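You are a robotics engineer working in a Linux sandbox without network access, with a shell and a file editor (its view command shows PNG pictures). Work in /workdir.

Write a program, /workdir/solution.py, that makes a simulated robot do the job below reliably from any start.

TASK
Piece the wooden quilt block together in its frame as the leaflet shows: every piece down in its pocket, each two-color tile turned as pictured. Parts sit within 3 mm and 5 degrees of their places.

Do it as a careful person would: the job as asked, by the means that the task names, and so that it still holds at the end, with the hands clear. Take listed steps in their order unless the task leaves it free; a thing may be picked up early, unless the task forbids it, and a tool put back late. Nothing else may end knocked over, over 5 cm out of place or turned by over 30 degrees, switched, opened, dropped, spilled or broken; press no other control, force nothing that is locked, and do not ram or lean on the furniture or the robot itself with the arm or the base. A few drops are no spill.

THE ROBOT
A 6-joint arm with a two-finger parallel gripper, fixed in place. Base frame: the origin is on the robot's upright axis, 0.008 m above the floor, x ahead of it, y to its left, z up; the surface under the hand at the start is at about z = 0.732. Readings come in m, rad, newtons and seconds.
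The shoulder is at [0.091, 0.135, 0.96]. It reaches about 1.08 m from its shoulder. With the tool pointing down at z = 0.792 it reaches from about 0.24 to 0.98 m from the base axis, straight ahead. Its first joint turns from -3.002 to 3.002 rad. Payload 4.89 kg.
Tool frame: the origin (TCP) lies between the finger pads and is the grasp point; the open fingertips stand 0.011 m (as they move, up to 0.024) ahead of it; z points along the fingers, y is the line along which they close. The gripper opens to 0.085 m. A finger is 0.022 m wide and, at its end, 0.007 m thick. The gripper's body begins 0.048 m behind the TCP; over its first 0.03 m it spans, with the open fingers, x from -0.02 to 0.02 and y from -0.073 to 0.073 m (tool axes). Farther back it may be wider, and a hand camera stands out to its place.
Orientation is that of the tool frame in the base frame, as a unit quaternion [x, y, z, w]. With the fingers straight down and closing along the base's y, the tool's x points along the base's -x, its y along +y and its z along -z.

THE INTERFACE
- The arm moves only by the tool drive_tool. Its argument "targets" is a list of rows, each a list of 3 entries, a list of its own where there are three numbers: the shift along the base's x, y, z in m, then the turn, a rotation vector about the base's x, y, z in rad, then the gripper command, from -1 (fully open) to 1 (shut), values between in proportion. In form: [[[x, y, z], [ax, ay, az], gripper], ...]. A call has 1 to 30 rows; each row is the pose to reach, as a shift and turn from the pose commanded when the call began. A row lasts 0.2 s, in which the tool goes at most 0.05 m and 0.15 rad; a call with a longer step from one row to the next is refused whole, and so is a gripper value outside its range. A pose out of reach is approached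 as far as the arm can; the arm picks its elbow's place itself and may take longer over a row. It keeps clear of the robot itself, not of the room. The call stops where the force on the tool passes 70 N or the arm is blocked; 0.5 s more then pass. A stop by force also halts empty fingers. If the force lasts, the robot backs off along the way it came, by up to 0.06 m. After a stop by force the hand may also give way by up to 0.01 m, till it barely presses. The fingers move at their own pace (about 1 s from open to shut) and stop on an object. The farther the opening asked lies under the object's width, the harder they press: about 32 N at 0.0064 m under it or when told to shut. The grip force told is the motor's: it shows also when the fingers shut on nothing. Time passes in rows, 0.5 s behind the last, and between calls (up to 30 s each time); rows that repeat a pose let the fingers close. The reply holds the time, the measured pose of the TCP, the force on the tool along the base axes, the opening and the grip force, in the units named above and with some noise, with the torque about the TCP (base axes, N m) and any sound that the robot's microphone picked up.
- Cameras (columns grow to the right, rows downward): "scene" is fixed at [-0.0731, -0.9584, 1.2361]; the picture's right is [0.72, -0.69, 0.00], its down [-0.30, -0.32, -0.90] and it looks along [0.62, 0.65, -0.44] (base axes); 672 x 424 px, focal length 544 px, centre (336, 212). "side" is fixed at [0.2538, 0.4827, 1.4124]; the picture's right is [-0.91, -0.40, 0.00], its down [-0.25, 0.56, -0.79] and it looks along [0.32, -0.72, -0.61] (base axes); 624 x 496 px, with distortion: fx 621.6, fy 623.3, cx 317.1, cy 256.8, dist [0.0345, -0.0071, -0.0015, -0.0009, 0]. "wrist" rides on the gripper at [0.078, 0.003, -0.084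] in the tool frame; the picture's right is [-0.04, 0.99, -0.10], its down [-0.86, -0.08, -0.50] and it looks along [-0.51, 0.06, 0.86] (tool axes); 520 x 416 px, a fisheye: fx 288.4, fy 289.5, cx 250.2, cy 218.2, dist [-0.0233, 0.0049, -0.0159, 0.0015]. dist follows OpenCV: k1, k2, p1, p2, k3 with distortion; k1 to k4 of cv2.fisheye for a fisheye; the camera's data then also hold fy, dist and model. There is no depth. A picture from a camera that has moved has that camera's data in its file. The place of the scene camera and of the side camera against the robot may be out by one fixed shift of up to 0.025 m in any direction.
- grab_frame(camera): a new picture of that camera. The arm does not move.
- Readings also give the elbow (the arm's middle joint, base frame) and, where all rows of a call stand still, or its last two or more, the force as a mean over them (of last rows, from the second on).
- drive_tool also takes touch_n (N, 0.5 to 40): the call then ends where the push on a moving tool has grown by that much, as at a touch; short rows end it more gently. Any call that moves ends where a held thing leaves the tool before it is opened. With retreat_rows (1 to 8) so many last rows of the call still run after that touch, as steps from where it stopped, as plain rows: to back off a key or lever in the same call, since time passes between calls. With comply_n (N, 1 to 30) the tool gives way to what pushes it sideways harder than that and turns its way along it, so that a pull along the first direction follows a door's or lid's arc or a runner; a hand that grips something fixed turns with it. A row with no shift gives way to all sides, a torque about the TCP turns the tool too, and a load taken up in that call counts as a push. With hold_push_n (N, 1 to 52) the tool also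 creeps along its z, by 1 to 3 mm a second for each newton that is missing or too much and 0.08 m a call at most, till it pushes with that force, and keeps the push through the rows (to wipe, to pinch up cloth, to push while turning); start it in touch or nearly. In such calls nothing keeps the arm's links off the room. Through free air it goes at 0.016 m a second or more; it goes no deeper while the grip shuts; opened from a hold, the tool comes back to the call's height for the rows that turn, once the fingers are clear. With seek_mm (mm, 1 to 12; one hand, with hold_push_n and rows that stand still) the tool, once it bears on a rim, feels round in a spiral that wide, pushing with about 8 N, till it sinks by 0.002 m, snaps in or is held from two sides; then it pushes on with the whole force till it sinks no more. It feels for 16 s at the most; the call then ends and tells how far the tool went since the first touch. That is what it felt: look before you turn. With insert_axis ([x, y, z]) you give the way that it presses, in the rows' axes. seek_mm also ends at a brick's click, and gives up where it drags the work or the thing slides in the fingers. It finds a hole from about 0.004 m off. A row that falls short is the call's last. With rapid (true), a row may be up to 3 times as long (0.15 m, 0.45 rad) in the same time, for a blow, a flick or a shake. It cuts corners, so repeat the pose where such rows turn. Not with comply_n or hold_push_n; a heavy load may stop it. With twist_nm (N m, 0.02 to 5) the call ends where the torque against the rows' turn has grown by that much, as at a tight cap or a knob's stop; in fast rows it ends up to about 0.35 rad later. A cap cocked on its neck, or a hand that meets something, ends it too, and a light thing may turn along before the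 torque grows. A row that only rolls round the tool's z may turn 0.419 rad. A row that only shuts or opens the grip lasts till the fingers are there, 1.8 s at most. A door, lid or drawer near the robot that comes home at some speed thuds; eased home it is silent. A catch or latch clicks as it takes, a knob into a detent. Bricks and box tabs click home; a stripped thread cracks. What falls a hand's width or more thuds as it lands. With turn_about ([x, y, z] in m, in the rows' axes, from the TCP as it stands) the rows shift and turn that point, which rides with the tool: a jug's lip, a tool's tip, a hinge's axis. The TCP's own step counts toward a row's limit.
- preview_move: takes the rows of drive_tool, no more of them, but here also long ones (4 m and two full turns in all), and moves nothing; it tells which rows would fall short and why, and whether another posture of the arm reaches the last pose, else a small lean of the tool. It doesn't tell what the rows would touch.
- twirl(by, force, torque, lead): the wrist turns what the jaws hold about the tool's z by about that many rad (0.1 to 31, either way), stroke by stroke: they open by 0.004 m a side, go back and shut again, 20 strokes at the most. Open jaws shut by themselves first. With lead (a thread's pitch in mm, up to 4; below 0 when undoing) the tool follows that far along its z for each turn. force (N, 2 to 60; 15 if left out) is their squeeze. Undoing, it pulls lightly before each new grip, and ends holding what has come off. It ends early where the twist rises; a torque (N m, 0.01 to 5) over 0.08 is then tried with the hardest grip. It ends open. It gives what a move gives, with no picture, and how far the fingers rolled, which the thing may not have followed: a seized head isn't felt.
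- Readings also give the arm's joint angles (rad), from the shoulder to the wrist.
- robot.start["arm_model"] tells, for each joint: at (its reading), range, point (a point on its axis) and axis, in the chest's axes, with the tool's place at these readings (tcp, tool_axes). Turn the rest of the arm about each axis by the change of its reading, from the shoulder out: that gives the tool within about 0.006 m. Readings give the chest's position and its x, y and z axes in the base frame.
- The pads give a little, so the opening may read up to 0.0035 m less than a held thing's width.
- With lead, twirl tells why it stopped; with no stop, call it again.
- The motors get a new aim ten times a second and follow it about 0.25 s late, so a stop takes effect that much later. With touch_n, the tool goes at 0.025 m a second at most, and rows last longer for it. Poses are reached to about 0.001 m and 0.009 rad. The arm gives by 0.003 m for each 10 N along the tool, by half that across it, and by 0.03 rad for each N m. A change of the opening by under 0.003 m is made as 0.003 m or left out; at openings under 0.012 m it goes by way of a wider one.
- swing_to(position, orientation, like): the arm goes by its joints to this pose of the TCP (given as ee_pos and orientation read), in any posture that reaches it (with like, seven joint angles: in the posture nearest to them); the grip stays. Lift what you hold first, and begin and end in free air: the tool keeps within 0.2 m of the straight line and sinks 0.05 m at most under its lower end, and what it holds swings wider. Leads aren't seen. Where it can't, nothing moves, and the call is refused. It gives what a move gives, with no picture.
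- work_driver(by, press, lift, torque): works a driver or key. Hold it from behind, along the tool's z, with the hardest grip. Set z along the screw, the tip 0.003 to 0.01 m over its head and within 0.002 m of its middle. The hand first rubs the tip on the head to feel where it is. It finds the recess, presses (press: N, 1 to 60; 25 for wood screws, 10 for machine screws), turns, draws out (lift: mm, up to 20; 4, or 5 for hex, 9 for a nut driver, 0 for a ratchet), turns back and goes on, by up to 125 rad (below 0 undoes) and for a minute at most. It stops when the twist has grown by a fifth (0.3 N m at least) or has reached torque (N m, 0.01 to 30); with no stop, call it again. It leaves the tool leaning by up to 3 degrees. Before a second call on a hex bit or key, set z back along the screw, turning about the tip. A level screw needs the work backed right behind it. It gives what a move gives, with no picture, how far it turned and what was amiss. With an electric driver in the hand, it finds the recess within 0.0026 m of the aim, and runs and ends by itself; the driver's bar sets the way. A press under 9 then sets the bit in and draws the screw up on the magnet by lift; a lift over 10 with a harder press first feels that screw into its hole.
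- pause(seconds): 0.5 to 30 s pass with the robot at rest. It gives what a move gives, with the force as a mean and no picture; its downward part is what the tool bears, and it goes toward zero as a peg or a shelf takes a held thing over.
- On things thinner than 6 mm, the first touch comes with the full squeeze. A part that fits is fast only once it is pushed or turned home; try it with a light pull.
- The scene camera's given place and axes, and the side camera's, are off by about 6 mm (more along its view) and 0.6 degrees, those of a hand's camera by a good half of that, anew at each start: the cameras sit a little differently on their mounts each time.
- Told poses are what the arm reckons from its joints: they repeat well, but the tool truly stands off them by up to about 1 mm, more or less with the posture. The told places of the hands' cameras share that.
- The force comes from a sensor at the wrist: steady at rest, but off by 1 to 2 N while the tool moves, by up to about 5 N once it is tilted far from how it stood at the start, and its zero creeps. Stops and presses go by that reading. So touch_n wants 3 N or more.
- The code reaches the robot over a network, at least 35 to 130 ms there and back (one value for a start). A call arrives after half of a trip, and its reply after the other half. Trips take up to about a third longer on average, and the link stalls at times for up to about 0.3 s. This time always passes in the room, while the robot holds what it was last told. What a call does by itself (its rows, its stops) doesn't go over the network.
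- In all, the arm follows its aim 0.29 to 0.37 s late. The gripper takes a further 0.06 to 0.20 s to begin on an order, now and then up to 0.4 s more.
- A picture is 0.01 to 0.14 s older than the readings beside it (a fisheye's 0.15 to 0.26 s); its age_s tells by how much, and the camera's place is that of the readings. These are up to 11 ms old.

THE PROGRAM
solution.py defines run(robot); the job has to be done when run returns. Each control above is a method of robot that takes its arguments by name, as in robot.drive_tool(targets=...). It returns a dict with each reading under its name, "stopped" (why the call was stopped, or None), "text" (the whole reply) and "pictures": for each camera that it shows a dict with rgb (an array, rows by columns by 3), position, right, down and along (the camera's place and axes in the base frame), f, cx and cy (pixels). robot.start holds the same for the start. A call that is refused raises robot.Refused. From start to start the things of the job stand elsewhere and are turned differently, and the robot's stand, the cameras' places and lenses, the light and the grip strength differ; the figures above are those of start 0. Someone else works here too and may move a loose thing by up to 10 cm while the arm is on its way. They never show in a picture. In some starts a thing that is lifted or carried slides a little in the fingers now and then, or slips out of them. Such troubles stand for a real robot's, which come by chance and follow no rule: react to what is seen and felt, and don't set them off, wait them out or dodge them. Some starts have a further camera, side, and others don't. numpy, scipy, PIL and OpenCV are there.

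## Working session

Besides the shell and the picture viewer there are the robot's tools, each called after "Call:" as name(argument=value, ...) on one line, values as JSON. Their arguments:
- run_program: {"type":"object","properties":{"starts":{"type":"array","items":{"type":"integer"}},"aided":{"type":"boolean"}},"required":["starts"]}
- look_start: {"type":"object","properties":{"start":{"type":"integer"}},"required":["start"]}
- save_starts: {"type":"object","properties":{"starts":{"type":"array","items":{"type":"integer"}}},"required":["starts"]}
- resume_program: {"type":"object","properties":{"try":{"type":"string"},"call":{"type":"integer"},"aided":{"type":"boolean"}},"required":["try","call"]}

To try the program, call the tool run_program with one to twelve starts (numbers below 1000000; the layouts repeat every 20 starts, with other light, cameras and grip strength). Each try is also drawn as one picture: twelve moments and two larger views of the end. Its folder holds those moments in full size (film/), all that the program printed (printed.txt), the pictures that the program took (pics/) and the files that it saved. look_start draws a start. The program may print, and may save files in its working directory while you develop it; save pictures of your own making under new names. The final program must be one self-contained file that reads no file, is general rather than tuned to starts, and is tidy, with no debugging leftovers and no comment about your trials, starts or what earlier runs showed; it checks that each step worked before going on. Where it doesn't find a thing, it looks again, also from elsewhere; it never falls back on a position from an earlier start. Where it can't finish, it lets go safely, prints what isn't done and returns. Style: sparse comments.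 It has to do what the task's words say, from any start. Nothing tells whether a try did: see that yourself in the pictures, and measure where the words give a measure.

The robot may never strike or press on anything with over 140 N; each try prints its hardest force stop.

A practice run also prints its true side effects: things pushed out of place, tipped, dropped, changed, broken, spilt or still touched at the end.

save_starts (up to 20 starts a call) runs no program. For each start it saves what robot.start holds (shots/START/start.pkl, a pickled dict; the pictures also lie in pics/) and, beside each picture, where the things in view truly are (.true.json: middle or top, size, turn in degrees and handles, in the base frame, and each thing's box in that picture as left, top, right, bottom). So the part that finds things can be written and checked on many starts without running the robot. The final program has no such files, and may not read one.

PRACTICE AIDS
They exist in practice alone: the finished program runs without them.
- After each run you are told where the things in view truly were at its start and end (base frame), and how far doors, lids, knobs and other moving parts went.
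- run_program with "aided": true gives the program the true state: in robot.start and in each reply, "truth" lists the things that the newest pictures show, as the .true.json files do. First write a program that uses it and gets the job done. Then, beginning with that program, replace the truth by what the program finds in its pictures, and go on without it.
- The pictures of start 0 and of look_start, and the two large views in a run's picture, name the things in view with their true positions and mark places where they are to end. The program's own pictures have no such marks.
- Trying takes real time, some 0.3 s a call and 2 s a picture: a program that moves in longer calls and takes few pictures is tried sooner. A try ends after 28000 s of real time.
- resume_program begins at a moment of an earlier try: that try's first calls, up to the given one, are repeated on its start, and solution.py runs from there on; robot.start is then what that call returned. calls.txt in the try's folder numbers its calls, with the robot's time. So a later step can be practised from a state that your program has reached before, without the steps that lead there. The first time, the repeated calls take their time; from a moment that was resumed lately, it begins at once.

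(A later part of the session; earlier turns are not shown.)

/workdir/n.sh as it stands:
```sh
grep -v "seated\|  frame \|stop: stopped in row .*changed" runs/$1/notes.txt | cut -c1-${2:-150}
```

```bash
cd /workdir && sh n.sh 012_start25 | head -50; cat src/a_geom.py
```

```text
 725 c5 v1 refind 0.95 [ 0.613 -0.251  0.762 -0.024  1.059]
 731 c11 v4 inspect 13 yyy yyy yyy yyy yyy yyy yyy yyy yyy n?? n?? ?nn ?nn y?y yyy ?yy ?yy
 736 c13 v5 pick orange [ 0.446 -0.609  0.75 ] [ 0.171  1.455 -0.313] 0.99
 740 c16 v6   gauge -0.71 2.17 0.99 0.99
 740 c16 v6   exact z 0.00 tilt 0.00 0.99 yaw 30.91 swing 0.00 risk 0.00 cost -0.01
 745 c18 v6   gap 21.10 21.17 off [-0.112  0.431 -0.227] [-0.2  0.6 -0.1]
 745 c18 v6 place (2, -2) 0 0.00 -1.46
 752 c21 v7   held [ 0.     0.116 -0.211] 0.00 0.75 0.75
 755 c23 v8   held [-0.02   0.142 -0.538] 0.00 1.00 1.00
 763 c26 v8   insert 1.50 False False True dip -2.47 end [-0.093 -0.164  0.752] [ 3.5 -0.1  0.1] [ 0.5  0.  -0.3]
 773 c31 v9   press (2, -2) True 0.22 0.00 0.00
 778 c34 v10 pick orange [ 0.621 -0.408  0.748] [-1.8   2.95  2.87] 0.88
 783 c37 v11   gauge -0.75 1.57 0.80 0.80
 783 c37 v11   exact z 0.00 tilt 0.00 0.80 yaw -78.99 swing -0.00 risk 0.00 cost 0.15
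 788 c39 v11   gap 21.10 21.17 off [-0.182 -0.091  0.273] [-0.1 -0.1  0.3]
 788 c39 v11 place (2, 2) 1 0.00 -1.71
 794 c42 v12   held [-0.038  0.123 -1.124] -0.00 1.00 1.00
 797 c44 v13   held [-0.034  0.141 -0.731] -0.00 1.00 1.00
 805 c47 v13   insert 1.50 False False True dip -2.47 end [-0.167  0.225  0.847] [ 0.3  0.1 -0.7] [ 0.  -0.1  0.2]
 815 c52 v14   press (2, 2) True 0.52 0.00 0.00
 820 c55 v15 pick orange [ 0.736 -0.415  0.75 ] [-1.192  0.534 -0.005] 0.92
 825 c58 v16   gauge -0.98 1.33 0.92 0.96
 825 c58 v16   exact z 0.00 tilt 0.00 0.96 yaw -29.23 swing -0.00 risk 3.14 cost 3.21
 830 c60 v16   gap 21.10 21.17 off [-0.009 -0.088  0.178] [-0.1  0.1  0.5]
 830 c60 v16 place (-2, -2) 0 0.00 -1.60
 835 c62 v17   held [-0.03   0.096 -0.652] -0.00 1.00 1.00
 838 c64 v18   held [-0.021  0.136  0.077] 0.00 1.00 1.00
 846 c67 v18   insert 1.50 False False True dip -2.54 end [ 0.146 -0.202  0.136] [-3.   0.9 -1. ] [0.4 0.4 0.2]
 855 c72 v19   press (-2, -2) True 0.42 0.00 0.00
 860 c75 v20 pick orange [ 0.758 -0.361  0.751] [ 0.91 -2.57 -0.75] 0.94
 864 c78 v21   gauge -0.52 13.59 0.85 0.50
 864 c78 v21   exact z 0.39 tilt 13.59 0.85 yaw -0.89 swing 0.17 risk 5.79 cost 5.92
 870 c80 v21   gap 20.50 21.17 off [0.031 0.179 0.156] [ 0.2  0.6 -0.1]
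 870 c80 v21 set aside [ 0.643 -0.441  0.775] 1.02
 885 c87 v22 pick orange [ 0.651 -0.442  0.753] [-0.03 -1.09 -2.37] 1.00
 889 c90 v23   gauge -1.24 2.42 0.96 0.92
 889 c90 v23   exact z 0.00 tilt 0.00 0.92 yaw -1.62 swing 0.00 risk 0.00 cost 0.04
 894 c92 v23   gap 20.10 21.17 off [-0.095 -0.12   0.378] [0.2 0.2 0. ]
 894 c92 v23 place (-2, 2) 0 0.00 -1.46
 900 c95 v24   held [ 0.006 -0.01  -0.422] 0.00 0.75 0.75
 903 c97 v25   held [0.017 0.031 0.078] 0.00 0.75 0.75
 911 c100 v25   insert 1.50 False False True dip -2.54 end [-0.008  0.014  0.434] [ 0.4  0.3 -1. ] [0.4 0.3 0. ]
 920 c105 v26   press (-2, 2) True 1.42 0.00 0.00
 928 c112 v29 inspect 17 yyy yyy yyy yyy yyy yyy yyy yyy yyy y?? y?? ?yy ?yy y?y yyy ?yy ?yy
 930 c113 v29 END 17 real 252.93 cpu 14.87
"""Pieces a wooden quilt block together in its frame, as the leaflet behind it shows."""
import itertools

import cv2
import numpy as np
from scipy import ndimage
from scipy.spatial.transform import Rotation

# Proportions of the set in m; one scale factor for all of them is measured on the frame.
FRAME_HALF = 0.124
PITCH = 0.058
BORDER = 0.104
TILE = 0.044
BAR = 0.020
STRIP = 0.160
THICK = 0.019
PLAY = 0.0007
BEVEL = 0.0006
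POCKET_DEPTH = 0.0073
BENCH_Z = 0.732

MAX_GAP = 0.085
UP = np.array([0.0, 0.0, 1.0])
DOWN = np.diag([-1.0, 1.0, -1.0])
CORNERS = np.array(list(itertools.product((-1.0, 1.0), repeat=3)))
SQUARE = np.array([[1.0, 1.0], [-1.0, 1.0], [-1.0, -1.0], [1.0, -1.0]])


def rot(vector):
    return cv2.Rodrigues(np.asarray(vector, float))[0]


def rot_z(angle):
    return rot([0.0, 0.0, angle])


def rotvec(matrix):
    return Rotation.from_matrix(matrix).as_rotvec()


def unit(v):
    return v / (np.linalg.norm(v, axis=-1, keepdims=True) + 1e-12)


def wrap(angle, period=2 * np.pi):
    return (angle + period / 2) % period - period / 2


def tip_reach(gap):
    """How far the fingertips stand ahead of the TCP; they swing on an arc."""
    return np.sqrt(0.0571 ** 2 - (gap / 2 - 0.006) ** 2) - 0.0328


class Box:
    def __init__(self, centre, axes, half):
        self.centre = np.array(centre, float)
        self.axes = np.array(axes, float)
        self.half = np.array(half, float)

    def world(self, points):
        return np.asarray(points) @ self.axes.T + self.centre

    def local(self, points):
        return (np.asarray(points) - self.centre) @ self.axes

    def corners(self):
        return self.world(CORNERS * self.half)

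    def distance(self, points):
        q = np.abs(self.local(points)) - self.half
        return np.linalg.norm(np.maximum(q, 0), axis=-1) + np.minimum(q.max(-1), 0)

    def summit(self):
        return self.centre[2] + np.abs(self.axes[2]) @ self.half

    def skin(self, step=0.005):
        lines = [np.linspace(-h, h, int(np.ceil(2 * h / step)) + 1) for h in self.half]
        points = np.stack(np.meshgrid(*lines), -1).reshape(-1, 3)
        return self.world(points[(np.abs(points) > self.half - 1e-9).any(1)])

    def hides(self, eye, points, margin=0.0):
        origin = self.local(eye)
        way = self.local(points) - origin
        way = np.where(np.abs(way) < 1e-9, 1e-9, way)
        a, b = (-self.half - margin - origin) / way, (self.half + margin - origin) / way
        enter, leave = np.minimum(a, b).max(-1), np.maximum(a, b).min(-1)
        return (enter < leave) & (enter < 1) & (leave > 0)


def finger_boxes(position, axes, gap):
    tip, inner = tip_reach(gap), gap / 2
    spans = [((-0.035, -0.045, -0.14), (0.035, 0.045, -0.061))]
    for side in (-1, 1):
        spans += [((-0.011, side * inner, tip - 0.04), (0.011, side * (inner + 0.008), tip)),
                  ((-0.009, side * inner, tip - 0.04), (0.009, side * (inner + 0.015), tip - 0.015)),
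                  ((-0.018, side * inner, -0.09), (0.018, side * (inner + 0.033), tip - 0.038)),
                  ((-0.018, side * inner, -0.09), (0.018, side * 0.073, tip - 0.052))]
    return [Box(position + axes @ np.add(a, b) / 2, axes, np.abs(np.subtract(b, a)) / 2) for a, b in spans]


class View:
    """A picture with its camera; `mount` corrects the told camera pose."""

    def __init__(self, picture, mount=np.zeros(6), hand=None):
        self.rgb = np.asarray(picture["rgb"], np.float32)
        self.told_eye = np.array(picture["position"], float)
        u, _, vt = np.linalg.svd(np.array([picture[k] for k in ("right", "down", "along")], float).T)
        self.told_axes = u @ vt
        self.focal = np.array([picture["f"], picture.get("fy", picture["f"])], float)
        self.middle = np.array([picture["cx"], picture["cy"]], float)
        self.dist = np.array(picture.get("dist", np.zeros(5)), float)
        self.fisheye = picture.get("model") == "fisheye"
        self.hand = hand
        self.blockers = finger_boxes(*hand) if hand else []
        self.remount(mount)

    def remount(self, mount):
        self.eye = self.told_eye + self.told_axes @ mount[:3]
        self.axes = self.told_axes @ rot(mount[3:])

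    def bend(self, t):
        k, t2 = self.dist, t * t
        if self.fisheye:
            return 1 + t2 * (k[0] + t2 * (k[1] + t2 * (k[2] + t2 * k[3])))
        return 1 + t2 * (k[0] + t2 * k[1])

    def project(self, points):
        d = (points - self.eye) @ self.axes
        r = np.hypot(d[..., 0], d[..., 1]) + 1e-12
        t = np.arctan2(r, d[..., 2]) if self.fisheye else r / np.maximum(d[..., 2], 1e-3)
        return self.middle + self.focal * d[..., :2] * (t * self.bend(np.minimum(t, 1.2)) / r)[..., None]

    def rays(self, pixels):
        m = (np.asarray(pixels, float) - self.middle) / self.focal
        bent = t = np.linalg.norm(m, axis=-1) + 1e-12
        for _ in range(8):
            t = bent / self.bend(np.minimum(t, 1.2))
        angle = t if self.fisheye else np.arctan(t)
        d = np.concatenate([m * (np.sin(angle) / bent)[..., None], np.cos(angle)[..., None]], -1)
        return d @ self.axes.T

    def on_level(self, pixels, z):
        d = self.rays(pixels)
        return self.eye + d * ((z - self.eye[2]) / np.minimum(d[..., 2], -1e-3))[..., None]

    def sees(self, points, others=(), margin=0.002):
        pixels = self.project(points)
        ok = ((pixels > 4) & (pixels < np.array(self.rgb.shape[1::-1]) - 5)).all(-1)
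        if self.fisheye:
            ok &= unit(points - self.eye) @ self.axes[:, 2] > np.cos(0.93)
        for box in itertools.chain(self.blockers, others):
            ok &= ~box.hides(self.eye, points, margin)
        return ok

    def sample(self, pixels, image=None):
        image = self.rgb if image is None else image
        flat = np.asarray(pixels, np.float32).reshape(-1, 2)
        n = len(flat)
        grid = np.resize(flat, (n // 512 + 1, 512, 2))
        out = cv2.remap(image, grid, None, cv2.INTER_LINEAR, borderMode=cv2.BORDER_REPLICATE)
        return out.reshape((-1,) + image.shape[2:])[:n].reshape(pixels.shape[:-1] + image.shape[2:])

    def colour_at(self, points):
        return self.sample(self.project(points))


def trace_edges(view, points, spans, outward, reach, darker=None, inside=None):
    """Looks up to `reach` px across short model edges (point +- span) for the edge in the picture.

    `darker` marks edges at which the picture has to darken outward; `inside` gives the colour expected
    on each edge's inner side. Returns the pixels found, the outward normals and the contrasts.
    """
    line = view.project(points[:, None] + np.linspace(-0.85, 0.85, 7)[:, None] * spans[:, None])
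    along = unit(line[:, -1] - line[:, 0])
    normal = np.stack([-along[:, 1], along[:, 0]], -1)
    normal[((view.project(points + 0.001 * outward) - line[:, 3]) * normal).sum(-1) < 0] *= -1
    steps = np.arange(-reach - 3, reach + 3.01, 0.5)
    profile = view.sample(line[:, :, None] + steps[:, None] * normal[:, None, None]).mean(1)
    slope = 2 * ndimage.gaussian_filter1d(profile, 1.4, axis=1, order=1, mode="nearest")
    strength = np.linalg.norm(slope, axis=-1)
    if darker is not None:
        strength[darker] = np.maximum(-slope[darker] @ [0.8, 0.5, 0.3], 0)
    mid = strength[:, 1:-1]
    peak = (mid >= strength[:, :-2]) & (mid > strength[:, 2:]) & (np.abs(steps[1:-1]) <= reach)
    merit = peak * mid * np.exp(-0.5 * (steps[1:-1] / (0.7 * reach)) ** 2)
    if inside is not None:
        unlike = np.linalg.norm(np.roll(profile, 4, 1) - inside[:, None], axis=-1)
        unlike /= 0.3 * np.linalg.norm(inside, axis=-1, keepdims=True) + 5
        merit /= 1 + unlike[:, 1:-1] ** 2
    best, rows = np.argmax(merit, 1), np.arange(len(points))
    a, b, c = (strength[rows, best + k] for k in range(3))
    shift = steps[best + 1] + 0.25 * np.clip((a - c) / np.minimum(a - 2 * b + c, -1e-6), -1, 1)
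    return line[:, 3] + shift[:, None] * normal, normal, b * peak[rows, best]


def robust_fit(residuals, start, centre, spread, softness, worth=1.0, rounds=2):
    """Gauss-Newton with Cauchy weights on pixel residuals and a Gaussian prior (centre, spread)."""
    x, spread = np.array(start, float), np.array(spread)
    for _ in range(rounds):
        r = residuals(x)
        jac = np.stack([(residuals(x + 1e-5 * e) - r) / 1e-5 for e in np.eye(len(x))], 1)
        step = np.zeros(len(x))
        for _ in range(4):
            weighted = jac.T * worth / (softness ** 2 + (r + jac @ step) ** 2)
            step = -np.linalg.solve(weighted @ jac + np.diag(spread ** -2.0), weighted @ r + (x - centre) / spread ** 2)
        x = x + step
    return x


def hsv(rgb):
    out = cv2.cvtColor(np.asarray(rgb, np.float32).reshape(-1, 1, 3), cv2.COLOR_RGB2HSV).reshape(np.shape(rgb))
    return np.where(out[..., 0] > 300, out[..., 0] - 360, out[..., 0]), out[..., 1], out[..., 2]


def ramp(x, zero, one):
    return np.clip((x - zero) / (one - zero), 0, 1)


def level_grid(low, high, z, step):
    x, y = np.meshgrid(np.arange(low[0], high[0], step), np.arange(low[1], high[1], step), indexing="ij")
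    return np.stack([x, y, np.full_like(x, z)], -1)
```

```bash
cd /workdir && cat src/b_piece.py
```

```text
WHITE = 160.0
HUES = {"red": (-25, 14), "green": (90, 165), "yellow": (40, 68), "blue": (205, 255), "orange": (14, 33)}
LEAST_CHROMA = {"red": 25, "green": 13, "yellow": 40, "blue": 25, "orange": 55}
OUTLINES = {"blue": (STRIP, BAR), "orange": (BAR, BAR)}
CREAM_GAIN = {"red": 1.3, "green": 1.7}


class Piece(Box):
    """A piece, named by its colour. A two-colour tile is coloured where x + y > 0 in its own axes."""

    def __init__(self, kind, centre, axes, scale, quality=0.0):
        super().__init__(centre, axes, scale * np.array([*OUTLINES.get(kind, (TILE, TILE)), THICK]) / 2)
        self.kind, self.scale, self.quality = kind, scale, quality

    def posed(self, centre, axes):
        return Piece(self.kind, centre, axes, self.scale, self.quality)

    def nudged(self, x):
        return self.posed(self.centre + self.axes @ x[:3], self.axes @ rot(x[3:6]))

    def tilt(self):
        return np.arccos(np.clip(self.axes[2, 2], -1, 1))

    def upright(self):
        """The same piece with its z through the uppermost face, where its faces look alike."""
        ways = {"blue": (1, 2), "orange": (0, 1, 2)}.get(self.kind, (2,))
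        k = max(ways, key=lambda way: abs(self.axes[2, way]))
        turn = np.cross(UP, np.sign(self.axes[2, k]) * np.eye(3)[k]) * np.pi / 2
        if k == 2 and self.axes[2, 2] < 0:
            turn = np.pi * unit(np.array([1.0, self.kind != "blue", 0.0]))
        return self.posed(self.centre, self.axes @ rot(turn))

    def face_points(self, face=UP):
        """Spots on the face that looks this way in the piece's axes, as shares of its half size."""
        g = np.linspace(-0.72, 0.72, 6)
        spots = [face + a * np.roll(face, 1) + b * np.roll(face, 2) for a in g for b in g]
        return np.array([spot for spot in spots if self.kind not in CREAM_GAIN or abs(spot[0] + spot[1]) > 0.2])


def piece_edges(piece, view):
    """Stretches of the piece's edges that face the camera: middles, half spans, outward ways, creases, lines."""
    eye, half, basis = piece.local(view.eye), piece.half, np.eye(3)
    pixel = np.linalg.norm(eye) / view.focal[0]
    lines = []
    for k, (sa, sb) in itertools.product(range(3), SQUARE):
        a, b = sa * basis[(k + 1) % 3], sb * basis[(k + 2) % 3]
        sight = unit((eye - (a + b) * half) * (1 - basis[k]))
        width_a, width_b = 2 * abs(half @ b) * (a @ sight) / pixel, 2 * abs(half @ a) * (b @ sight) / pixel
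        if max(width_a, width_b) > 3.5 and not 0.3 < min(width_a, width_b) < 3.5:
            crease = min(width_a, width_b) > 1
            bulge = unit(a + b if crease else a + b - sight * ((a + b) @ sight))
            lines.append(((a + b) * (half - BEVEL) + BEVEL * bulge, basis[k], half[k], b if width_a > width_b else a, crease))
    if piece.kind in CREAM_GAIN:
        lines.append((np.sign(eye[2]) * half * UP, unit(np.array([1.0, -1.0, 0.0])), 1.2 * half[0],
                      unit(np.array([1.0, 1.0, 0.0])), False))
    rows = []
    for index, (middle, along, length, outward, crease) in enumerate(lines):
        length -= 0.0015
        count = max(2, int(round(length / max(0.0022, 3 * pixel))))
        rows += [(middle + t * length * along, along * length / count, outward, crease, index)
                 for t in (2 * np.arange(count) + 1) / count - 1]
    return [np.array(column) for column in zip(*rows)]


class PieceMarks:
    """Where the visible edges of a piece lie in a view."""

    def __init__(self, view, piece, reach, others=()):
        self.view, self.count = view, 0
        edges = piece_edges(piece, view)
        use = view.sees(piece.world(edges[0]), others, 0.001) if edges else np.zeros(0, bool)
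        if not use.any():
            return
        self.points, spans, outward, self.crease, self.line = (column[use] for column in edges)
        inside = view.colour_at(piece.world(self.points - 0.007 * outward))
        self.pixels, self.normals, contrast = trace_edges(view, piece.world(self.points), spans @ piece.axes.T,
                                                          outward @ piece.axes.T, reach, inside=inside)
        self.found = contrast > np.where(self.crease, 1.5, 2.5)
        self.on_top = self.points[:, 2] > 0.8 * piece.half[2]
        self.outline = ~self.crease & (np.abs(outward).max(1) > 0.9)
        # The marks along one edge share their errors, so together they count for little more than one.
        self.worth = self.found * np.where(self.crease, 0.25, 1.0) / np.bincount(self.line)[self.line] ** 0.7
        self.count = self.found.sum()

    def errors(self, piece, bloom=0.0):
        """Pixels by which the model lies outside the marks; `bloom` is how much the picture swells outlines."""
        return ((self.view.project(piece.world(self.points)) - self.pixels) * self.normals).sum(-1) + bloom * self.outline

    def support(self, piece, bloom):
        """How much of each outline edge lies in place and parts two clearly different colours, on average."""
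        if self.crease.all():
            return 0.0
        inner, outer = (self.view.sample(self.pixels + shift * self.normals) for shift in (-2.5, 2.5))
        step = np.linalg.norm(inner - outer, axis=-1) / (np.linalg.norm(inner, axis=-1) + 10)
        tolerance = max(1.0, 0.0007 * self.view.focal[0] / np.linalg.norm(piece.centre - self.view.eye))
        good = self.found * (np.abs(self.errors(piece, bloom)) < tolerance) * ramp(step, 0.12, 0.27)
        whole, top = ([good[self.line == k].mean() for k in np.unique(self.line[use])] for use in (~self.crease, self.on_top))
        # Sides in deep shadow show no outline; then that of the top has to do.
        return max(np.mean(whole), 0.8 * np.prod(top) * (len(top) > 3))


def colour_share(view, piece, others=(), face=UP):
    """The share of a face of the piece that shows the right colours; None where it is hidden."""
    spots = piece.face_points(face if piece.local(view.eye) @ face > 0 else -face)
    use = view.sees(piece.world(spots * piece.half), others, 0.001)
    if use.mean() < 0.35:
        return None
    hue, saturation, value = hsv(view.colour_at(piece.world(spots * piece.half))[use])
    low, high = HUES[piece.kind]
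    right = (hue > low - 4) & (hue < high + 4) & (saturation > 0.25)
    right &= saturation * value > 0.7 * LEAST_CHROMA[piece.kind]
    if piece.kind in CREAM_GAIN:
        right = np.where(spots[use, 0] + spots[use, 1] > 0, right, (saturation < 0.3) & (value > 0.25 * WHITE))
    return right.mean()


def fit_piece(views, piece, spread, reaches, others=(), face=UP):
    """Fits the piece's pose to its edges; its quality tells how well edges and colours then agree."""
    def residuals(x):
        moved = piece.nudged(x)
        return np.concatenate([m.errors(moved, x[6]) for m in marks])

    x = np.zeros(7)
    for reach in reaches:
        marks = [PieceMarks(view, piece.nudged(x), reach, others) for view in views]
        if min(m.count for m in marks) < 5:
            return Piece(piece.kind, piece.centre, piece.axes, piece.scale)
        x = robust_fit(residuals, x, np.zeros(7), (*spread, 0.4), 0.2 * reach, np.concatenate([m.worth for m in marks]))
    fitted = piece.nudged(x)
    fitted.quality = min(m.support(fitted, x[6]) * (colour_share(m.view, fitted, others, face) or 0) for m in marks)
    return fitted


def fit_tumbled(views, guess, others, more_guesses=()):
    """Fits a piece that may lean any way, starting from many tilts."""
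    if guess.kind == "blue":
        tilts = [(roll, pitch, 0) for roll in (0, 0.4, -0.4, 0.78) for pitch in (0, 0.15, -0.15)]
    else:
        tilts = [(size * np.cos(way), size * np.sin(way), 0) for size in (0.35, 0.7, 1.2)[:2 + (guess.kind != "orange")]
                 for way in np.arange(8) * np.pi / 4]
    spread = (0.008, 0.008, 0.008, 0.2, 0.2, 0.2)
    starts = [*more_guesses, *(guess.posed(guess.centre, guess.axes @ rot(tilt)) for tilt in tilts)]
    rough = [fit_piece(views, start.upright(), spread, (9, 6, 4), others) for start in starts]
    fits = [fit_piece(views, piece.upright(), spread, (4, 3, 2, 2), others)
            for piece in sorted(rough, key=lambda p: -p.quality)[:4]]
    return max(fits, key=lambda p: p.quality - 0.05 * p.tilt()).upright()


def chroma_map(rgb, kind):
    hue, saturation, value = hsv(rgb)
    low, high = HUES[kind]
    return saturation * value * ramp(hue, low - 3, low + 1) * ramp(hue, high + 3, high - 1) * ramp(saturation, 0.3, 0.45)


def paint(view, pieces):
    """Where the view should show each colour, going by these pieces: masks by colour."""
    names = [*HUES, "cream"]
    labels = np.full(view.rgb.shape[:2], len(names), np.uint8)
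    for piece in sorted(pieces, key=lambda p: -np.linalg.norm(p.centre - view.eye)):
        parts = [(piece.kind, CORNERS * [0.2, 1, 1] + [x, 0, 0]) for x in np.linspace(-0.8, 0.8, 5)]
        if piece.kind in CREAM_GAIN:
            parts = [(name, CORNERS[side * CORNERS[:, :2].sum(1) >= 0]) for name, side in ((piece.kind, 1), ("cream", -1))]
            parts += [(name, corners[corners[:, 2] > 0]) for name, corners in parts]
        for name, corners in parts:
            outline = np.int32(view.project(piece.world(corners * piece.half)).round())
            cv2.fillConvexPoly(labels, cv2.convexHull(outline), names.index(name))
    return {name: np.float32(labels == k) for k, name in enumerate(names)}


def match_piece(view, kind, seed, chroma, scale, explained, roll=0.0):
    """Best place and heading for a piece around the point `seed` on its top, by matching its silhouette."""
    step = 0.002 if kind == "blue" else 0.0015
    model = Piece(kind, seed, rot([roll, 0, 0]), scale)
    model.centre[2] -= model.summit() - seed[2]
    size = np.linalg.norm(model.half[:2])
    radius, slack = int((size + 0.028) / step), int(size / step)
    extent = (radius + slack) * step
    pixels = view.project(level_grid(seed - extent, seed + extent + step / 2, seed[2], step))
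    flat = view.sample(pixels)
    layers = [ramp(chroma_map(flat, kind) / chroma, *((0.4, 0.7) if kind in ("yellow", "orange") else (0.15, 0.4)))]
    parts = [CORNERS]
    if kind in CREAM_GAIN:
        cream = CREAM_GAIN[kind] * flat[radius + slack, radius + slack].max()
        layers.append(ramp(flat.min(-1) / cream, 0.42, 0.7) * ramp(hsv(flat)[1], 0.38, 0.25))
        parts = [CORNERS[side * CORNERS[:, :2].sum(1) >= 0] for side in (1, -1)]
    layers = [np.float32(layer * (1 - 0.6 * view.sample(pixels, explained[name])))
              for layer, name in zip(layers, (kind, "cream"))]
    turns = {"blue": (180, 2.5), "yellow": (180 if roll else 90, 6), "orange": (90, 9)}.get(kind, (360, 6))
    best = (-np.inf, None)
    for yaw in np.radians(np.arange(0, *turns)):
        model.axes = rot_z(yaw) @ rot([roll, 0, 0])
        facing = model.local(view.eye)[2]
        masks = [np.zeros((2 * radius + 1,) * 2, np.float32) for _ in parts]
        for top_only, k in itertools.product((False, True), range(len(parts))):
            corners = parts[k][facing * parts[k][:, 2] > 0] if top_only else parts[k]
            sight = model.world(corners * model.half) - view.eye
            spots = view.eye + sight * (seed[2] - view.eye[2]) / sight[:, 2:]
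            outline = cv2.convexHull(np.int32(8 * ((spots - seed)[:, 1::-1] / step + radius)))
            for m, mask in enumerate(masks):
                cv2.fillConvexPoly(mask, outline, float(m == k), shift=3)
        score = 0
        for layer, mask in zip(layers, masks):
            ring = cv2.dilate(mask, np.ones((7, 7))) - mask
            kernel = mask / (mask.sum() + 1) - 0.7 * ring / (ring.sum() + 1)
            score = score + cv2.matchTemplate(layer, kernel, cv2.TM_CCORR) / len(parts)
        i, j = np.unravel_index(np.argmax(score), score.shape)
        if score[i, j] > best[0]:
            best = (score[i, j], model.posed(model.centre + step * np.array([i - slack, j - slack, 0]), model.axes))
    return best


def slide_strip(view, strip):
    """Moves a strip along its length to where it covers most blue."""
    shifts = np.arange(-0.03, 0.0301, 0.001)
    spine = np.array([(x, 0, z) for x in np.linspace(-1, 1, 161) for z in (-1, 1)]) * strip.half
    points = strip.world(spine + shifts[:, None, None] * [1, 0, 0])
    blue = ramp(chroma_map(view.colour_at(points), "blue"), 5, 15)
    cover = np.where(view.sees(points), blue, 1).sum(1)
    return strip.nudged(np.array([shifts[cover > cover.max() - 1.5].mean(), 0, 0, 0, 0, 0]))


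def settle_piece(view, guess, others=()):
    """Fits a loose piece in one view: lying flat, unless a tilt explains its edges clearly better."""
    level, free = (0.01, 0.01, 0.004, 1e-4, 1e-4, 0.2), (0.01, 0.01, 0.005, 0.15, 0.15, 0.2)
    if guess.kind == "blue":
        guess = slide_strip(view, fit_piece([view], guess, level, (6, 4), others))
    flat = fit_piece([view], guess, level, (6, 4, 3, 2), others)
    if flat.quality > 0.95:
        return flat
    tilted = fit_piece([view], guess, free, (8, 6, 4, 3, 2, 2), others)
    return tilted if tilted.quality > flat.quality + 0.08 else flat


def gauge_piece(views, piece, frame, others):
    """Measures a loose piece from two sides; what is nearly level, or nearly as high as the frame, is taken to be so."""
    sight = unit(piece.centre - views[0].eye)
    spread = (0.005, 0.005, 0.006, *[0.4 if piece.summit() > frame.top + 0.008 else 0.1] * 3)
    best = None
    for deeper in (0, -0.007, 0.007, -0.015, 0.015):
        fit = fit_piece(views, piece.posed(piece.centre + deeper * sight, piece.axes), spread, (7, 5, 3, 2, 2), others)
        best = fit if best is None or fit.quality > best.quality + 0.03 else best
        if best.quality > 0.88:
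            break
    else:
        fit = fit_tumbled(views, best, others)
        best = fit if fit.quality > best.quality + 0.1 else best
    best = best.upright()
    level = best.posed(best.centre, rot_z(np.arctan2(best.axes[1, 0], best.axes[0, 0])))
    level = fit_piece(views, level, (0.005, 0.005, 0.005, 1e-5, 1e-5, 0.1), (5, 3, 2), others)
    step = frame.top - level.summit()
    if abs(step) < 0.0025:
        level.centre[2] += step
        level = fit_piece(views, level, (0.005, 0.005, 1e-6, 1e-5, 1e-5, 0.1), (3, 2), others)
    note('  gauge', 1000 * step, np.degrees(best.tilt()), best.quality, level.quality)
    slant = (np.abs(best.axes[2, :2]) * best.half[:2]).max()
    return level if slant < 0.0012 or level.quality > best.quality + 0.02 else best


def find_pieces(view, frame, kinds, known=(), screens=(), thorough=False):
    """Loose pieces of these kinds in a view, apart from the `known` ones and what lies behind `screens`."""
    def possible(fit):
        return (fit.quality > 0.5 and -0.03 < fit.centre[2] - frame.top < 0.04
                and all(other.distance(fit.centre) > 0.002 for other in [*known, *found]))

    smooth = cv2.GaussianBlur(view.rgb, (0, 0), 1.0)
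    rows, columns = smooth.shape[:2]
    coarse = np.stack(np.meshgrid(np.arange(1.5, columns, 4), np.arange(1.5, rows, 4)), -1)
    ground, height = view.on_level(coarse, frame.top), view.eye[2] - frame.top
    usable = view.sees(ground, screens) & (np.linalg.norm((ground - view.eye)[..., :2], axis=-1) < 1.25 * height)
    usable = cv2.resize(np.float32(usable), (columns, rows))
    found, solids, fringe = [], [frame.box(), *known], np.ones((5, 5))
    explained = paint(view, known)
    for kind in kinds:
        core = int(view.focal[0] * {"yellow": 0.016, "orange": 0.0045}.get(kind, 0.007) / height)
        chroma = chroma_map(smooth, kind) * usable * (1 - cv2.dilate(explained[kind], fringe))
        seeds = cv2.erode(chroma, cv2.getStructuringElement(cv2.MORPH_ELLIPSE, (core | 1,) * 2))
        searches = 3 * thorough
        for _ in range(12):
            _, strength, _, pixel = cv2.minMaxLoc(seeds)
            if strength < LEAST_CHROMA[kind]:
                break
            cv2.circle(seeds, pixel, 2 * core, 0.0, -1)
            beneath = view.on_level(pixel, frame.top + THICK) - THICK * UP
            stacked = any(box.distance(beneath) < 0.012 for box in solids)
            matches = [match_piece(view, kind, view.on_level(pixel, frame.top + lift), strength, frame.scale, explained)
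                       for lift in ((0, 0.016, 0.03) if stacked else (0,))]
            fits = [settle_piece(view, guess, solids) for score, guess in matches if score > (0.3 if thorough else 0.4)]
            if fits and searches and not any(p.quality > 0.85 for p in filter(possible, fits)):
                searches -= 1
                summit = view.on_level(pixel, frame.foot + frame.scale * TILE)
                standing = [match_piece(view, kind, summit, strength, frame.scale, explained, roll)[1]
                            for roll in (np.pi / 2, -np.pi / 2) if kind not in OUTLINES]
                tumbled = fit_tumbled([view], matches[len(matches) // 2][1], solids, standing)
                if tumbled.quality > max([0.7] + [p.quality + 0.1 for p in filter(possible, fits)]):
                    fits.append(tumbled)
            piece = max(filter(possible, fits), key=lambda p: p.quality - 2 * p.centre[2], default=None)
            if piece:
                piece.quality *= view.sees(piece.corners(), screens).mean() ** 0.5
                found.append(piece)
                explained = paint(view, [*known, *found])
                seeds *= 1 - cv2.dilate(explained[kind], fringe)
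    return found
```

```bash
cd /workdir && cat src/c_frame.py src/d_leaflet.py src/e_arm.py
```

```text
def pocket_table():
    """Pockets by (i, j), i counting away from the robot and j to its left: middle and half size."""
    middle = {-2: -BORDER, -1: -PITCH, 0: 0.0, 1: PITCH, 2: BORDER}
    sizes = {key: (TILE, TILE) for key in itertools.product((-1, 0, 1), repeat=2)}
    sizes.update({key: (BAR, BAR) for key in itertools.product((-2, 2), repeat=2)})
    sizes.update({(-2, 0): (BAR, STRIP), (2, 0): (BAR, STRIP), (0, -2): (STRIP, BAR), (0, 2): (STRIP, BAR)})
    return {(i, j): (np.array([middle[i], middle[j]]), np.array(size) / 2) for (i, j), size in sizes.items()}


POCKETS = pocket_table()


def frame_edges():
    """Short stretches of the frame's top edges: middles, half spans, sides that drop off, and owners."""
    outlines = [(key, middle, half + PLAY, -1) for key, (middle, half) in POCKETS.items()]
    outlines.append((None, np.zeros(2), np.full(2, FRAME_HALF), 1))
    points, spans, drops, owners = [], [], [], []
    for key, middle, half, outward in outlines:
        for axis, side in itertools.product((0, 1), (-1, 1)):
            across, along = np.eye(3)[axis], np.eye(3)[1 - axis]
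            length = half[1 - axis] - 0.002
            count = max(3, int(round(length / 0.004)))
            for t in (2 * np.arange(count) + 1) / count - 1:
                points.append(np.append(middle, 0) + side * half[axis] * across + t * length * along)
                spans.append(along * length / count)
                drops.append(side * outward * across)
                owners.append(key)
    return np.array(points), np.array(spans), np.array(drops), owners


EDGE_POINTS, EDGE_SPANS, EDGE_DROPS, EDGE_OWNERS = frame_edges()


class Frame:
    """The frame's top face; pose holds x, y, z, yaw and the scale of the set."""

    def __init__(self, pose):
        self.pose = np.array(pose, float)
        self.centre, self.yaw, self.scale = self.pose[:3], self.pose[3], self.pose[4]
        self.axes = rot_z(self.yaw)
        self.top = self.pose[2]
        self.foot = self.top - THICK * self.scale

    def world(self, points):
        return self.scale * np.asarray(points) @ self.axes.T + self.centre

    def beside(self, offset):
        return self.centre + self.axes @ np.asarray(offset, float)

    def box(self):
        return Box(self.world([0, 0, -THICK / 2]), self.axes, self.scale * np.array([FRAME_HALF, FRAME_HALF, THICK / 2]))

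    def seat(self, key, kind, turns):
        """A piece of this kind as it lies down in the pocket."""
        centre = self.world(np.append(POCKETS[key][0], THICK / 2 - POCKET_DEPTH))
        return Piece(kind, centre, self.axes @ rot_z(turns * np.pi / 2), self.scale)


def find_frame(view, near=None):
    """Matches the frame's lattice against the picture laid flat, anywhere or close to `near`: (score, frame)."""
    if near is None:
        step, scales, yaws = 0.003, np.arange(0.88, 1.13, 0.06), np.radians(np.arange(-44, 45, 4))
        grid = level_grid((0.0, -0.95), (1.15, 0.75), BENCH_Z + 1.5 * THICK, step)
    else:
        step, scales, yaws = 0.002, near.scale * np.arange(0.955, 1.05, 0.015), near.yaw + np.radians([-1.5, 0, 1.5])
        grid = level_grid(near.centre - 0.2, near.centre + 0.2, near.top, step)
    seen = view.sees(grid)
    flat = view.sample(view.project(grid), cv2.GaussianBlur(view.rgb, (0, 0), 0.8))
    red, green, blue = np.moveaxis(flat + 4, -1, 0)
    brown = np.clip((red / green - 1.1) / 0.25, 0, 1) * (red > blue) * np.clip((150 - red) / 40, 0, 1)
    brown = np.where(seen, brown, 0.4).astype(np.float32)
    ridge = np.log(red) - cv2.GaussianBlur(np.log(red), (0, 0), 0.009 / step)
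    ridge = (np.clip(ridge / 0.2, -1, 1) * seen).astype(np.float32)
    radius = int((0.21 if near is None else 0.18) / step)
    patch = level_grid((-radius * step,) * 2, ((radius + 0.5) * step,) * 2, 0, step)
    best = (-np.inf, None)
    for scale, yaw in itertools.product(scales, yaws):
        x, y = np.moveaxis((patch @ rot_z(yaw))[..., :2] / scale, -1, 0)
        out = np.maximum(np.abs(x), np.abs(y)) - FRAME_HALF
        depth = np.max([np.minimum(h[0] - np.abs(x - m[0]), h[1] - np.abs(y - m[1])) for m, h in POCKETS.values()], 0)
        ribs, ring, rims = (out < 0) & (depth < 0), (out > 0.003) & (out < 0.018), (depth > 0) & (depth < 0.008)
        score = sum(cv2.matchTemplate(image, np.float32(ribs / ribs.sum() - other / other.sum()), cv2.TM_CCORR)
                    for image, other in ((brown, ring), (ridge, rims)))
        i, j = np.unravel_index(np.argmax(score), score.shape)
        if score[i, j] > best[0]:
            best = (score[i, j], Frame([*grid[i + radius, j + radius], yaw, scale]))
    return best


class FrameMarks:
    """Where the visible edges of the frame, and of the pieces in it, lie in a view."""

    def __init__(self, view, frame, reach, filled=(), others=()):
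        seats = [frame.seat(key, *filled[key]) for key in filled]
        points, drops = frame.world(EDGE_POINTS), EDGE_DROPS @ frame.axes.T
        inner = np.array([key is not None for key in EDGE_OWNERS])
        use = np.array([key not in filled for key in EDGE_OWNERS]) & ((unit(view.eye - points) * drops).sum(-1) < -0.01)
        use[use] = view.sees(points[use], [*seats, *others])
        self.view, self.sought = view, use.sum()
        parts = [(np.zeros((0, 3)), np.zeros((0, 2)), np.zeros((0, 2)))]
        if use.any():
            spans = frame.scale * EDGE_SPANS[use] @ frame.axes.T
            pixels, normals, contrast = trace_edges(view, points[use], spans, drops[use], reach, darker=inner[use])
            parts.append([column[contrast > 1] for column in (EDGE_POINTS[use], pixels, normals)])
        for seat in seats:
            marks = PieceMarks(view, seat, reach + 1, [box for box in [*seats, *others, frame.box()]
                                                       if box is not seat and box.distance(seat.centre) < 0.1])
            if marks.count:
                # Pieces have play in their pockets; short normals make their errors count for less.
                local = (seat.world(marks.points) - frame.centre) @ frame.axes / frame.scale
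                parts.append([column[marks.found & ~marks.crease] for column in (local, marks.pixels, 0.4 * marks.normals)])
                self.sought += np.sum(~marks.crease)
        self.points, self.pixels, self.normals = (np.concatenate(column) for column in zip(*parts))

    def errors(self, frame):
        return ((self.view.project(frame.world(self.points)) - self.pixels) * self.normals).sum(-1)

    def share(self, frame):
        return np.sum(np.abs(self.errors(frame)) < 0.8) / max(self.sought, 1)


def fit_frame(view, frame, spread, reaches, filled=(), others=()):
    """Refines the frame in one view. Returns it with the share of its edges that were found in place."""
    prior = frame.pose
    for reach in reaches:
        marks = FrameMarks(view, frame, reach, filled, others)
        if len(marks.points) < 8:
            return frame, 0.0
        frame = Frame(robust_fit(lambda x: marks.errors(Frame(x)), frame.pose, prior, spread, 0.2 * reach))
    return frame, marks.share(frame)


def calibrate(views, frame):
    """Fits the frame and the hand camera's mount to views from several sides: (frame, mount, shares in place)."""
    def residuals(x):
        for view in views:
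            view.remount(x[5:11])
        return np.concatenate([m.errors(Frame(x[:5])) for m in marks]) + x[11]

    marks = []
    for view in views:
        alone, _ = fit_frame(view, find_frame(view, frame)[1], (0.02, 0.02, 0.02, 0.1, 1e-4), (6, 4, 3))
        marks.append(FrameMarks(view, alone, 3))
    x = prior = np.concatenate([frame.pose, np.zeros(7)])
    spread = np.array([0.05, 0.05, 0.05, 0.2, 0.2] + [0.001] * 3 + [0.002] * 3 + [0.5])
    for softness in (8, 2):
        x = robust_fit(residuals, x, prior, 4 * spread, softness, rounds=3)
    for reach in (3, 2, 2):
        marks = [FrameMarks(view, Frame(x[:5]), reach) for view in views]
        x = robust_fit(residuals, x, prior, spread, 0.2 * reach)
    residuals(x)
    frame = Frame(x[:5])
    return frame, x[5:11], [m.share(frame) for m in marks]


# The leaflet is an A3 sheet; places on it are (left, up) from the middle of its "from above" picture.
SHEET_MIDDLE = (0.15, 0.085)
SHEET_HALF = (0.21, 0.149)
STEP_ICONS = [(0.166, 0.192), (0.065, 0.192), (-0.035, 0.192), (0.266, 0.060), (0.166, 0.061)]
# The hue of each piece's icon, and the share of the icon that its colour fills.
ICON_LOOKS = {"red": (3, 0.33), "green": (113, 0.33), "yellow": (44, 0.59), "blue": (228, 0.12), "orange": (18, 0.54)}
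# Room left to the wall, its shelf and the things at the bench's ends: boxes (ahead, left, up) from the leaflet's foot.
KEEP_OUT = [((0.114, -1, -1), (1, 1, 1)), ((-0.04, -1, 0.45), (1, 1, 1)), ((-0.42, -1, -1), (1, -0.525, 1)),
            ((-0.42, 0.66, -1), (1, 1, 1)), ((-0.27, 0.46, -1), (-0.13, 0.66, 0.08))]


def white_gain(view):
    """Channel gains that turn the leaflet's paper into a neutral WHITE."""
    _, saturation, value = hsv(view.rgb)
    pale = saturation < 0.4
    paper = view.rgb[pale & (value >= np.percentile(value[pale], 80))]
    return np.float32(WHITE / np.median(paper, 0))


def sheet_axes(yaw, lean):
    """Axes of a sheet that leans back from the robot: into it, to its left, and up it."""
    return rot_z(yaw) @ rot([0.0, lean, 0.0])


def find_plan(view, frame):
    """Finds the leaflet's picture of the whole block, the one farthest to the right.

    Returns a function that gives the pixels of points on that picture, in the frame's own measures.
    """
    step, radius = 0.0015, 52
    sheet = Box(frame.beside([0.14, 0, -0.02]), sheet_axes(frame.yaw, 0.35), np.zeros(3))
    up, left = np.meshgrid(np.arange(-0.08, 0.3, step), np.arange(-0.33, 0.33, step), indexing="ij")
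    points = sheet.world(np.stack([0 * up, left, up], -1))
    flat = view.colour_at(points) * view.sees(points)[..., None]
    maps = {kind: np.float32(ramp(chroma_map(flat, kind), 15, 35) * ramp(hsv(flat)[1], 0.45, 0.6))
            for kind in ("blue", "yellow", "orange")}
    keys = {"yellow": [(0, 0)], "blue": [(2, 0), (-2, 0), (0, 2), (0, -2)],
            "orange": list(itertools.product((-2, 2), repeat=2))}
    offsets = np.stack(np.mgrid[-radius:radius + 1, -radius:radius + 1], -1) * step
    hits = []
    for size, stretch, turn in itertools.product(np.geomspace(0.22, 0.52, 18), (0.88, 1, 1.14), (-0.1, -0.05, 0, 0.05, 0.1)):
        warp = rot_z(turn)[:2, :2] * [size, size * stretch]
        local = offsets @ np.linalg.inv(warp).T
        score = 0
        for kind, weight in (("blue", 0.7), ("yellow", 0.3)):
            on = np.any([(np.abs(local - POCKETS[k][0]) < POCKETS[k][1]).all(-1) for k in keys[kind]], 0)
            off = ~on & (np.abs(local).max(-1) < 1.15 * FRAME_HALF)
            score = score + weight * cv2.matchTemplate(maps[kind], np.float32(on / on.sum() - off / off.sum()), cv2.TM_CCORR)
        at = np.unravel_index(np.argmax(score), score.shape)
        hits.append((score[at], np.add(at, radius), warp))
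    top = max(hit[0] for hit in hits)
    if top < 0.45:
        return None
    right = min(hit[1][1] for hit in hits if hit[0] > 0.75 * top)
    _, at, warp = max((hit for hit in hits if abs(hit[1][1] - right) < 15), key=lambda hit: hit[0])
    cells = np.stack(np.mgrid[:up.shape[0], :up.shape[1]], -1)
    local = step * (cells - at) @ np.linalg.inv(warp).T
    model, seen = [], []
    for kind in keys:
        for middle, half in (POCKETS[k] for k in keys[kind]):
            weight = chroma_map(flat, kind) * (np.abs(local - middle) < half + 0.015).all(-1)
            patch = weight > max(0.55 * weight.max() if kind == "orange" else 0, 15)
            if patch.any():
                model.append(middle)
                seen.append([left[patch].mean(), up[patch].mean()])
    homography = cv2.findHomography(np.array(model), np.array(seen), cv2.RANSAC, 0.002)[0] if len(model) > 6 else None
    if homography is None:
        return None

    def pixels(spots):
        on_sheet = cv2.perspectiveTransform(np.array(spots, float)[None], homography)[0]
        return view.project(sheet.world(np.insert(on_sheet, 0, 0, axis=1)))
    return pixels


def read_tiles(view, pixels):
    """Colour of each two-colour tile and the quarter turns to its coloured corner; None if unclear."""
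    tiles = {}
    spots = np.array([(x, y) for x in np.linspace(-0.7, 0.7, 8) for y in np.linspace(-0.7, 0.7, 8)])
    for key in itertools.product((-1, 0, 1), repeat=2):
        if key == (0, 0):
            continue
        rgb = view.sample(pixels(POCKETS[key][0] + spots * TILE / 2))
        fits = [np.corrcoef(np.clip(spots @ corner, -0.3, 0.3), -rgb.min(-1))[0, 1] for corner in SQUARE]
        turns = int(np.argmax(fits))
        if not fits[turns] > 0.7:
            return None
        red, green, _ = rgb[spots @ SQUARE[turns] > 0.3].mean(0)
        tiles[key] = ("red" if red > green else "green", turns)
    return tiles if sum(kind == "red" for kind, _ in tiles.values()) == 4 else None


def locate_leaflet(views, anchor_view, pixels, frame):
    """The plane through the plan picture on which the views agree best, and how well they agree."""
    ray = anchor_view.rays(pixels([[0, 0]]))[0]
    spots = np.array([(0, y, z) for y in np.arange(-0.04, 0.25, 0.003) for z in np.arange(-0.035, 0.13, 0.004)])
    greys = [cv2.GaussianBlur(view.rgb.min(-1), (0, 0), 1.5) for view in views]

    def sheet(x):
        return Box(anchor_view.eye + x[0] * ray, sheet_axes(x[1], x[2]), np.zeros(3))

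    def agreement(x):
        points = sheet(x).world(spots)
        shades = [view.sample(view.project(points), grey) for view, grey in zip(views, greys)]
        return sum(both.sum() * np.corrcoef(shades[i][both], shades[j][both])[0, 1] for i, j, both in pairs)

    reach = (frame.beside([0.16, 0, 0]) - anchor_view.eye) @ frame.axes[:, 0] / (ray @ frame.axes[:, 0])
    best = np.array([reach, frame.yaw, 0.35])
    seen = [view.sees(sheet(best).world(spots), margin=0.006) for view in views]
    pairs = [(i, j, seen[i] & seen[j]) for i, j in itertools.combinations(range(len(views)), 2)
             if (seen[i] & seen[j]).sum() > 100]
    steps, counts = np.array([0.006, 0.04, 0.08]), (12, 6, 1)
    for _ in range(4):
        best = max((best + steps * k for k in itertools.product(*(range(-n, n + 1) for n in counts))), key=agreement)
        steps, counts = steps / 2, (2, 2, 2)
    return sheet(best), agreement(best) / max(sum(both.sum() for _, _, both in pairs), 1)


def icon_mismatch(view, sheet, icon):
    """How unlike each kind of piece a step's icon looks; None if the view does not show all of it."""
    y, z = np.meshgrid(np.linspace(-0.013, 0.013, 18) + icon[0], np.linspace(-0.011, 0.011, 18) + icon[1])
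    points = sheet.world(np.stack([0 * y, y, z], -1))
    if not view.sees(points).all():
        return None
    rgb = view.colour_at(points)
    rgb = rgb / (np.percentile(np.concatenate([rgb[0], rgb[-1], rgb[:, 0], rgb[:, -1]]), 65, axis=0) + 1)
    ink = 1 - rgb.min(-1)
    inked = ink >= 0.6 * ink.max()
    look = np.array([hsv(rgb[inked].mean(0))[0], inked.mean()])
    return {kind: min(np.linalg.norm((look - usual) / (20, 0.1)), 4) for kind, usual in ICON_LOOKS.items()}


def read_order(views, sheet):
    """The kinds of pieces in the order of the leaflet's steps; None if the icons are unclear."""
    steps = []
    for icon in STEP_ICONS:
        readings = list(filter(None, (icon_mismatch(view, sheet, icon) for view in views)))
        steps.append({kind: min((reading[kind] for reading in readings), default=4) for kind in HUES})
    order = min(itertools.permutations(HUES), key=lambda kinds: sum(step[k] for step, k in zip(steps, kinds)))
    return list(order) if sum(step[k] < 1.2 for step, k in zip(steps, order)) >= 4 else None


def surroundings(foot):
    return [Box(foot.world(np.add(low, high) / 2), foot.axes, np.subtract(high, low) / 2) for low, high in KEEP_OUT]


class Trouble(Exception):
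    """A step did not work out."""


class Lost(Exception):
    """No further piece of a kind is to be found."""


def pointing(yaw, lean=(0.0, 0.0, 0.0)):
    return rot(lean) @ rot_z(yaw) @ DOWN


def yaw_and_lean(axes):
    across = np.cross(UP, -axes[:, 2])
    lean = unit(across) * np.arctan2(np.linalg.norm(across), -axes[2, 2])
    upright = rot(-lean) @ axes @ DOWN
    return np.arctan2(upright[1, 0], upright[0, 0]), lean


def blend(start, end, t):
    """A pose part of the way from start to end. The yaw never wraps, which keeps the wrist within its range."""
    (yaw0, lean0), (yaw1, lean1) = yaw_and_lean(start[1]), yaw_and_lean(end[1])
    return start[0] + t * (end[0] - start[0]), pointing(yaw0 + t * (yaw1 - yaw0), lean0 + t * (lean1 - lean0))


def path(waypoints, stride=0.045, swing=0.125):
    """Poses a row apart that lead from the first waypoint through the others."""
    poses = []
    for start, end in zip(waypoints, waypoints[1:]):
        (yaw0, lean0), (yaw1, lean1) = yaw_and_lean(start[1]), yaw_and_lean(end[1])
        turn = np.hypot(yaw1 - yaw0, np.linalg.norm(lean1 - lean0))
        count = int(np.ceil(max(np.linalg.norm(end[0] - start[0]) / stride, turn / swing, 1)))
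        poses += [blend(start, end, (k + 1) / count) for k in range(count)]
    return poses


class Arm:
    def __init__(self, robot):
        self.robot = robot
        self.grip = -1.0
        self.mount = np.zeros(6)
        self.gain = np.ones(3, np.float32)
        self.read(robot.start)
        self.aim = self.pose
        camera = View(robot.start["pictures"]["wrist"])
        self.camera = (camera.eye - 0.015 * camera.axes[:, 2] - self.position) @ self.axes

    def read(self, reply):
        self.position = np.array(reply["ee_pos"], float)
        self.axes = Rotation.from_quat(reply["orientation"]).as_matrix()
        self.gap = float(np.clip(reply["finger_gap"], 0, MAX_GAP))
        self.force = np.array(reply["force"], float)

    @property
    def pose(self):
        return self.position, self.axes

    def follow(self, poses, **options):
        """Drives through the poses, one to a row, and keeps track of the commanded pose. Returns why it stopped."""
        for first in range(0, len(poses), 22):
            part = poses[first:first + 22]
            rows = [[(p - self.aim[0]).tolist(), rotvec(axes @ self.aim[1].T).tolist(), self.grip] for p, axes in part]
            try:
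                reply = self.robot.drive_tool(targets=rows, **options)
            except self.robot.Refused as refusal:
                raise Trouble(f"a move was refused ({refusal})") from refusal
            self.read(reply)
            stopped = reply["stopped"]
            if stopped and "row's line" in stopped:
                self.aim = min(path([self.aim] + part, 0.0002, 0.004), key=self.distance_to)
            elif stopped or np.linalg.norm(self.position - part[-1][0]) > 0.008:
                self.aim, stopped = self.pose, stopped or "fell short"
            else:
                self.aim = part[-1]
            if stopped:
                return stopped
        return None

    def distance_to(self, pose):
        return np.hypot(np.linalg.norm(pose[0] - self.position), 0.04 * np.linalg.norm(pose[1] - self.axes))

    def move(self, *waypoints, stride=0.045):
        """Goes through free air and comes to rest, so that a picture may follow."""
        stopped = self.follow(path([self.aim, *waypoints], stride) + [waypoints[-1]] * 2)
        if stopped:
            raise Trouble("the piece slipped out of the fingers" if "left the tool" in stopped else f"a move {stopped}")
        self.aim = blend(self.aim, self.pose, 0.15 if self.distance_to(self.aim) < 0.002 else 1.0)

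    def feel(self, *waypoints, force, stride=0.004):
        """Goes slowly, stopping at a touch. Tells whether it was stopped."""
        stopped = self.follow(path([self.aim, *waypoints], stride, 30 * stride) + [waypoints[-1]], touch_n=force)
        if stopped and "left the tool" in stopped:
            raise Trouble("the piece slipped out of the fingers")
        return bool(stopped)

    def set_gap(self, gap):
        self.grip = float(np.clip(1 - 2 * gap / MAX_GAP, -1, 1))
        self.follow([self.aim] * 3)

    def look(self):
        view = View(self.robot.grab_frame(camera="wrist")["pictures"]["wrist"], self.mount, (*self.pose, self.gap))
        view.rgb = view.rgb * self.gain
        return view

    def hand_points(self, gap):
        """Points on the skin of the fingertips and of the rest of the hand, in the tool's axes."""
        tip, inner = tip_reach(gap), gap / 2
        tips = [Box((0, side * (inner + thick / 2), tip - back - 0.009), np.eye(3), (0.011, thick / 2, 0.009)).skin(0.004)
                for side in (-1, 1) for thick, back in ((0.007, 0), (0.0123, 0.006))]
        outline = np.array([(0.011, inner + 0.015, tip - 0.024), (0.012, inner + 0.017, tip - 0.038),
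                            (0.014, inner + 0.031, tip - 0.047), (0.014, 0.063 + 0.1 * gap, -0.062),
                            (0.014, 0.065 + 0.06 * gap, -0.072), (0.014, 0.060 + 0.1 * gap, -0.085)])
        line = np.concatenate([np.linspace(a, b, 4) for a, b in zip(outline, outline[1:])])
        body = [line * [x, y, 1] for x in (-1, 0, 1) for y in (-1, 1)]
        ring = np.array([(np.cos(a), np.sin(a), 0) for a in np.arange(16) * np.pi / 8])
        body += [ring * radius - UP * back
                 for radius, back in ((0.038, 0.07), (0.04, 0.11), (0.042, 0.16), (0.05, 0.22), (0.045, 0.3))]
        ball = unit(np.array([p for p in itertools.product((-1, 0, 1), repeat=3) if any(p)]))
        return np.concatenate(tips), np.concatenate(body + [self.camera + 0.033 * ball])


def within_reach(position, axes):
    """Whether the elbow and the last joint can give this pose, with the elbow up."""
    yaw, lean = yaw_and_lean(axes)
    wrist = position - 0.242 * axes[:, 2] - (0.06, 0.0, 0.96)
    first_joint = np.arctan2(wrist[1], wrist[0]) - np.arcsin(min(0.134 / np.hypot(*wrist[:2]), 1))
    across = rot_z(first_joint)[:, 1]
    stretch = np.linalg.norm(wrist - 0.134 * across + 0.1 * unit(np.cross(across, axes[:, 2])))
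    return 0.16 < stretch < 0.8 and abs(yaw) < 2.4 and abs(yaw - first_joint) < 2.8 and np.linalg.norm(lean) < 0.85
```

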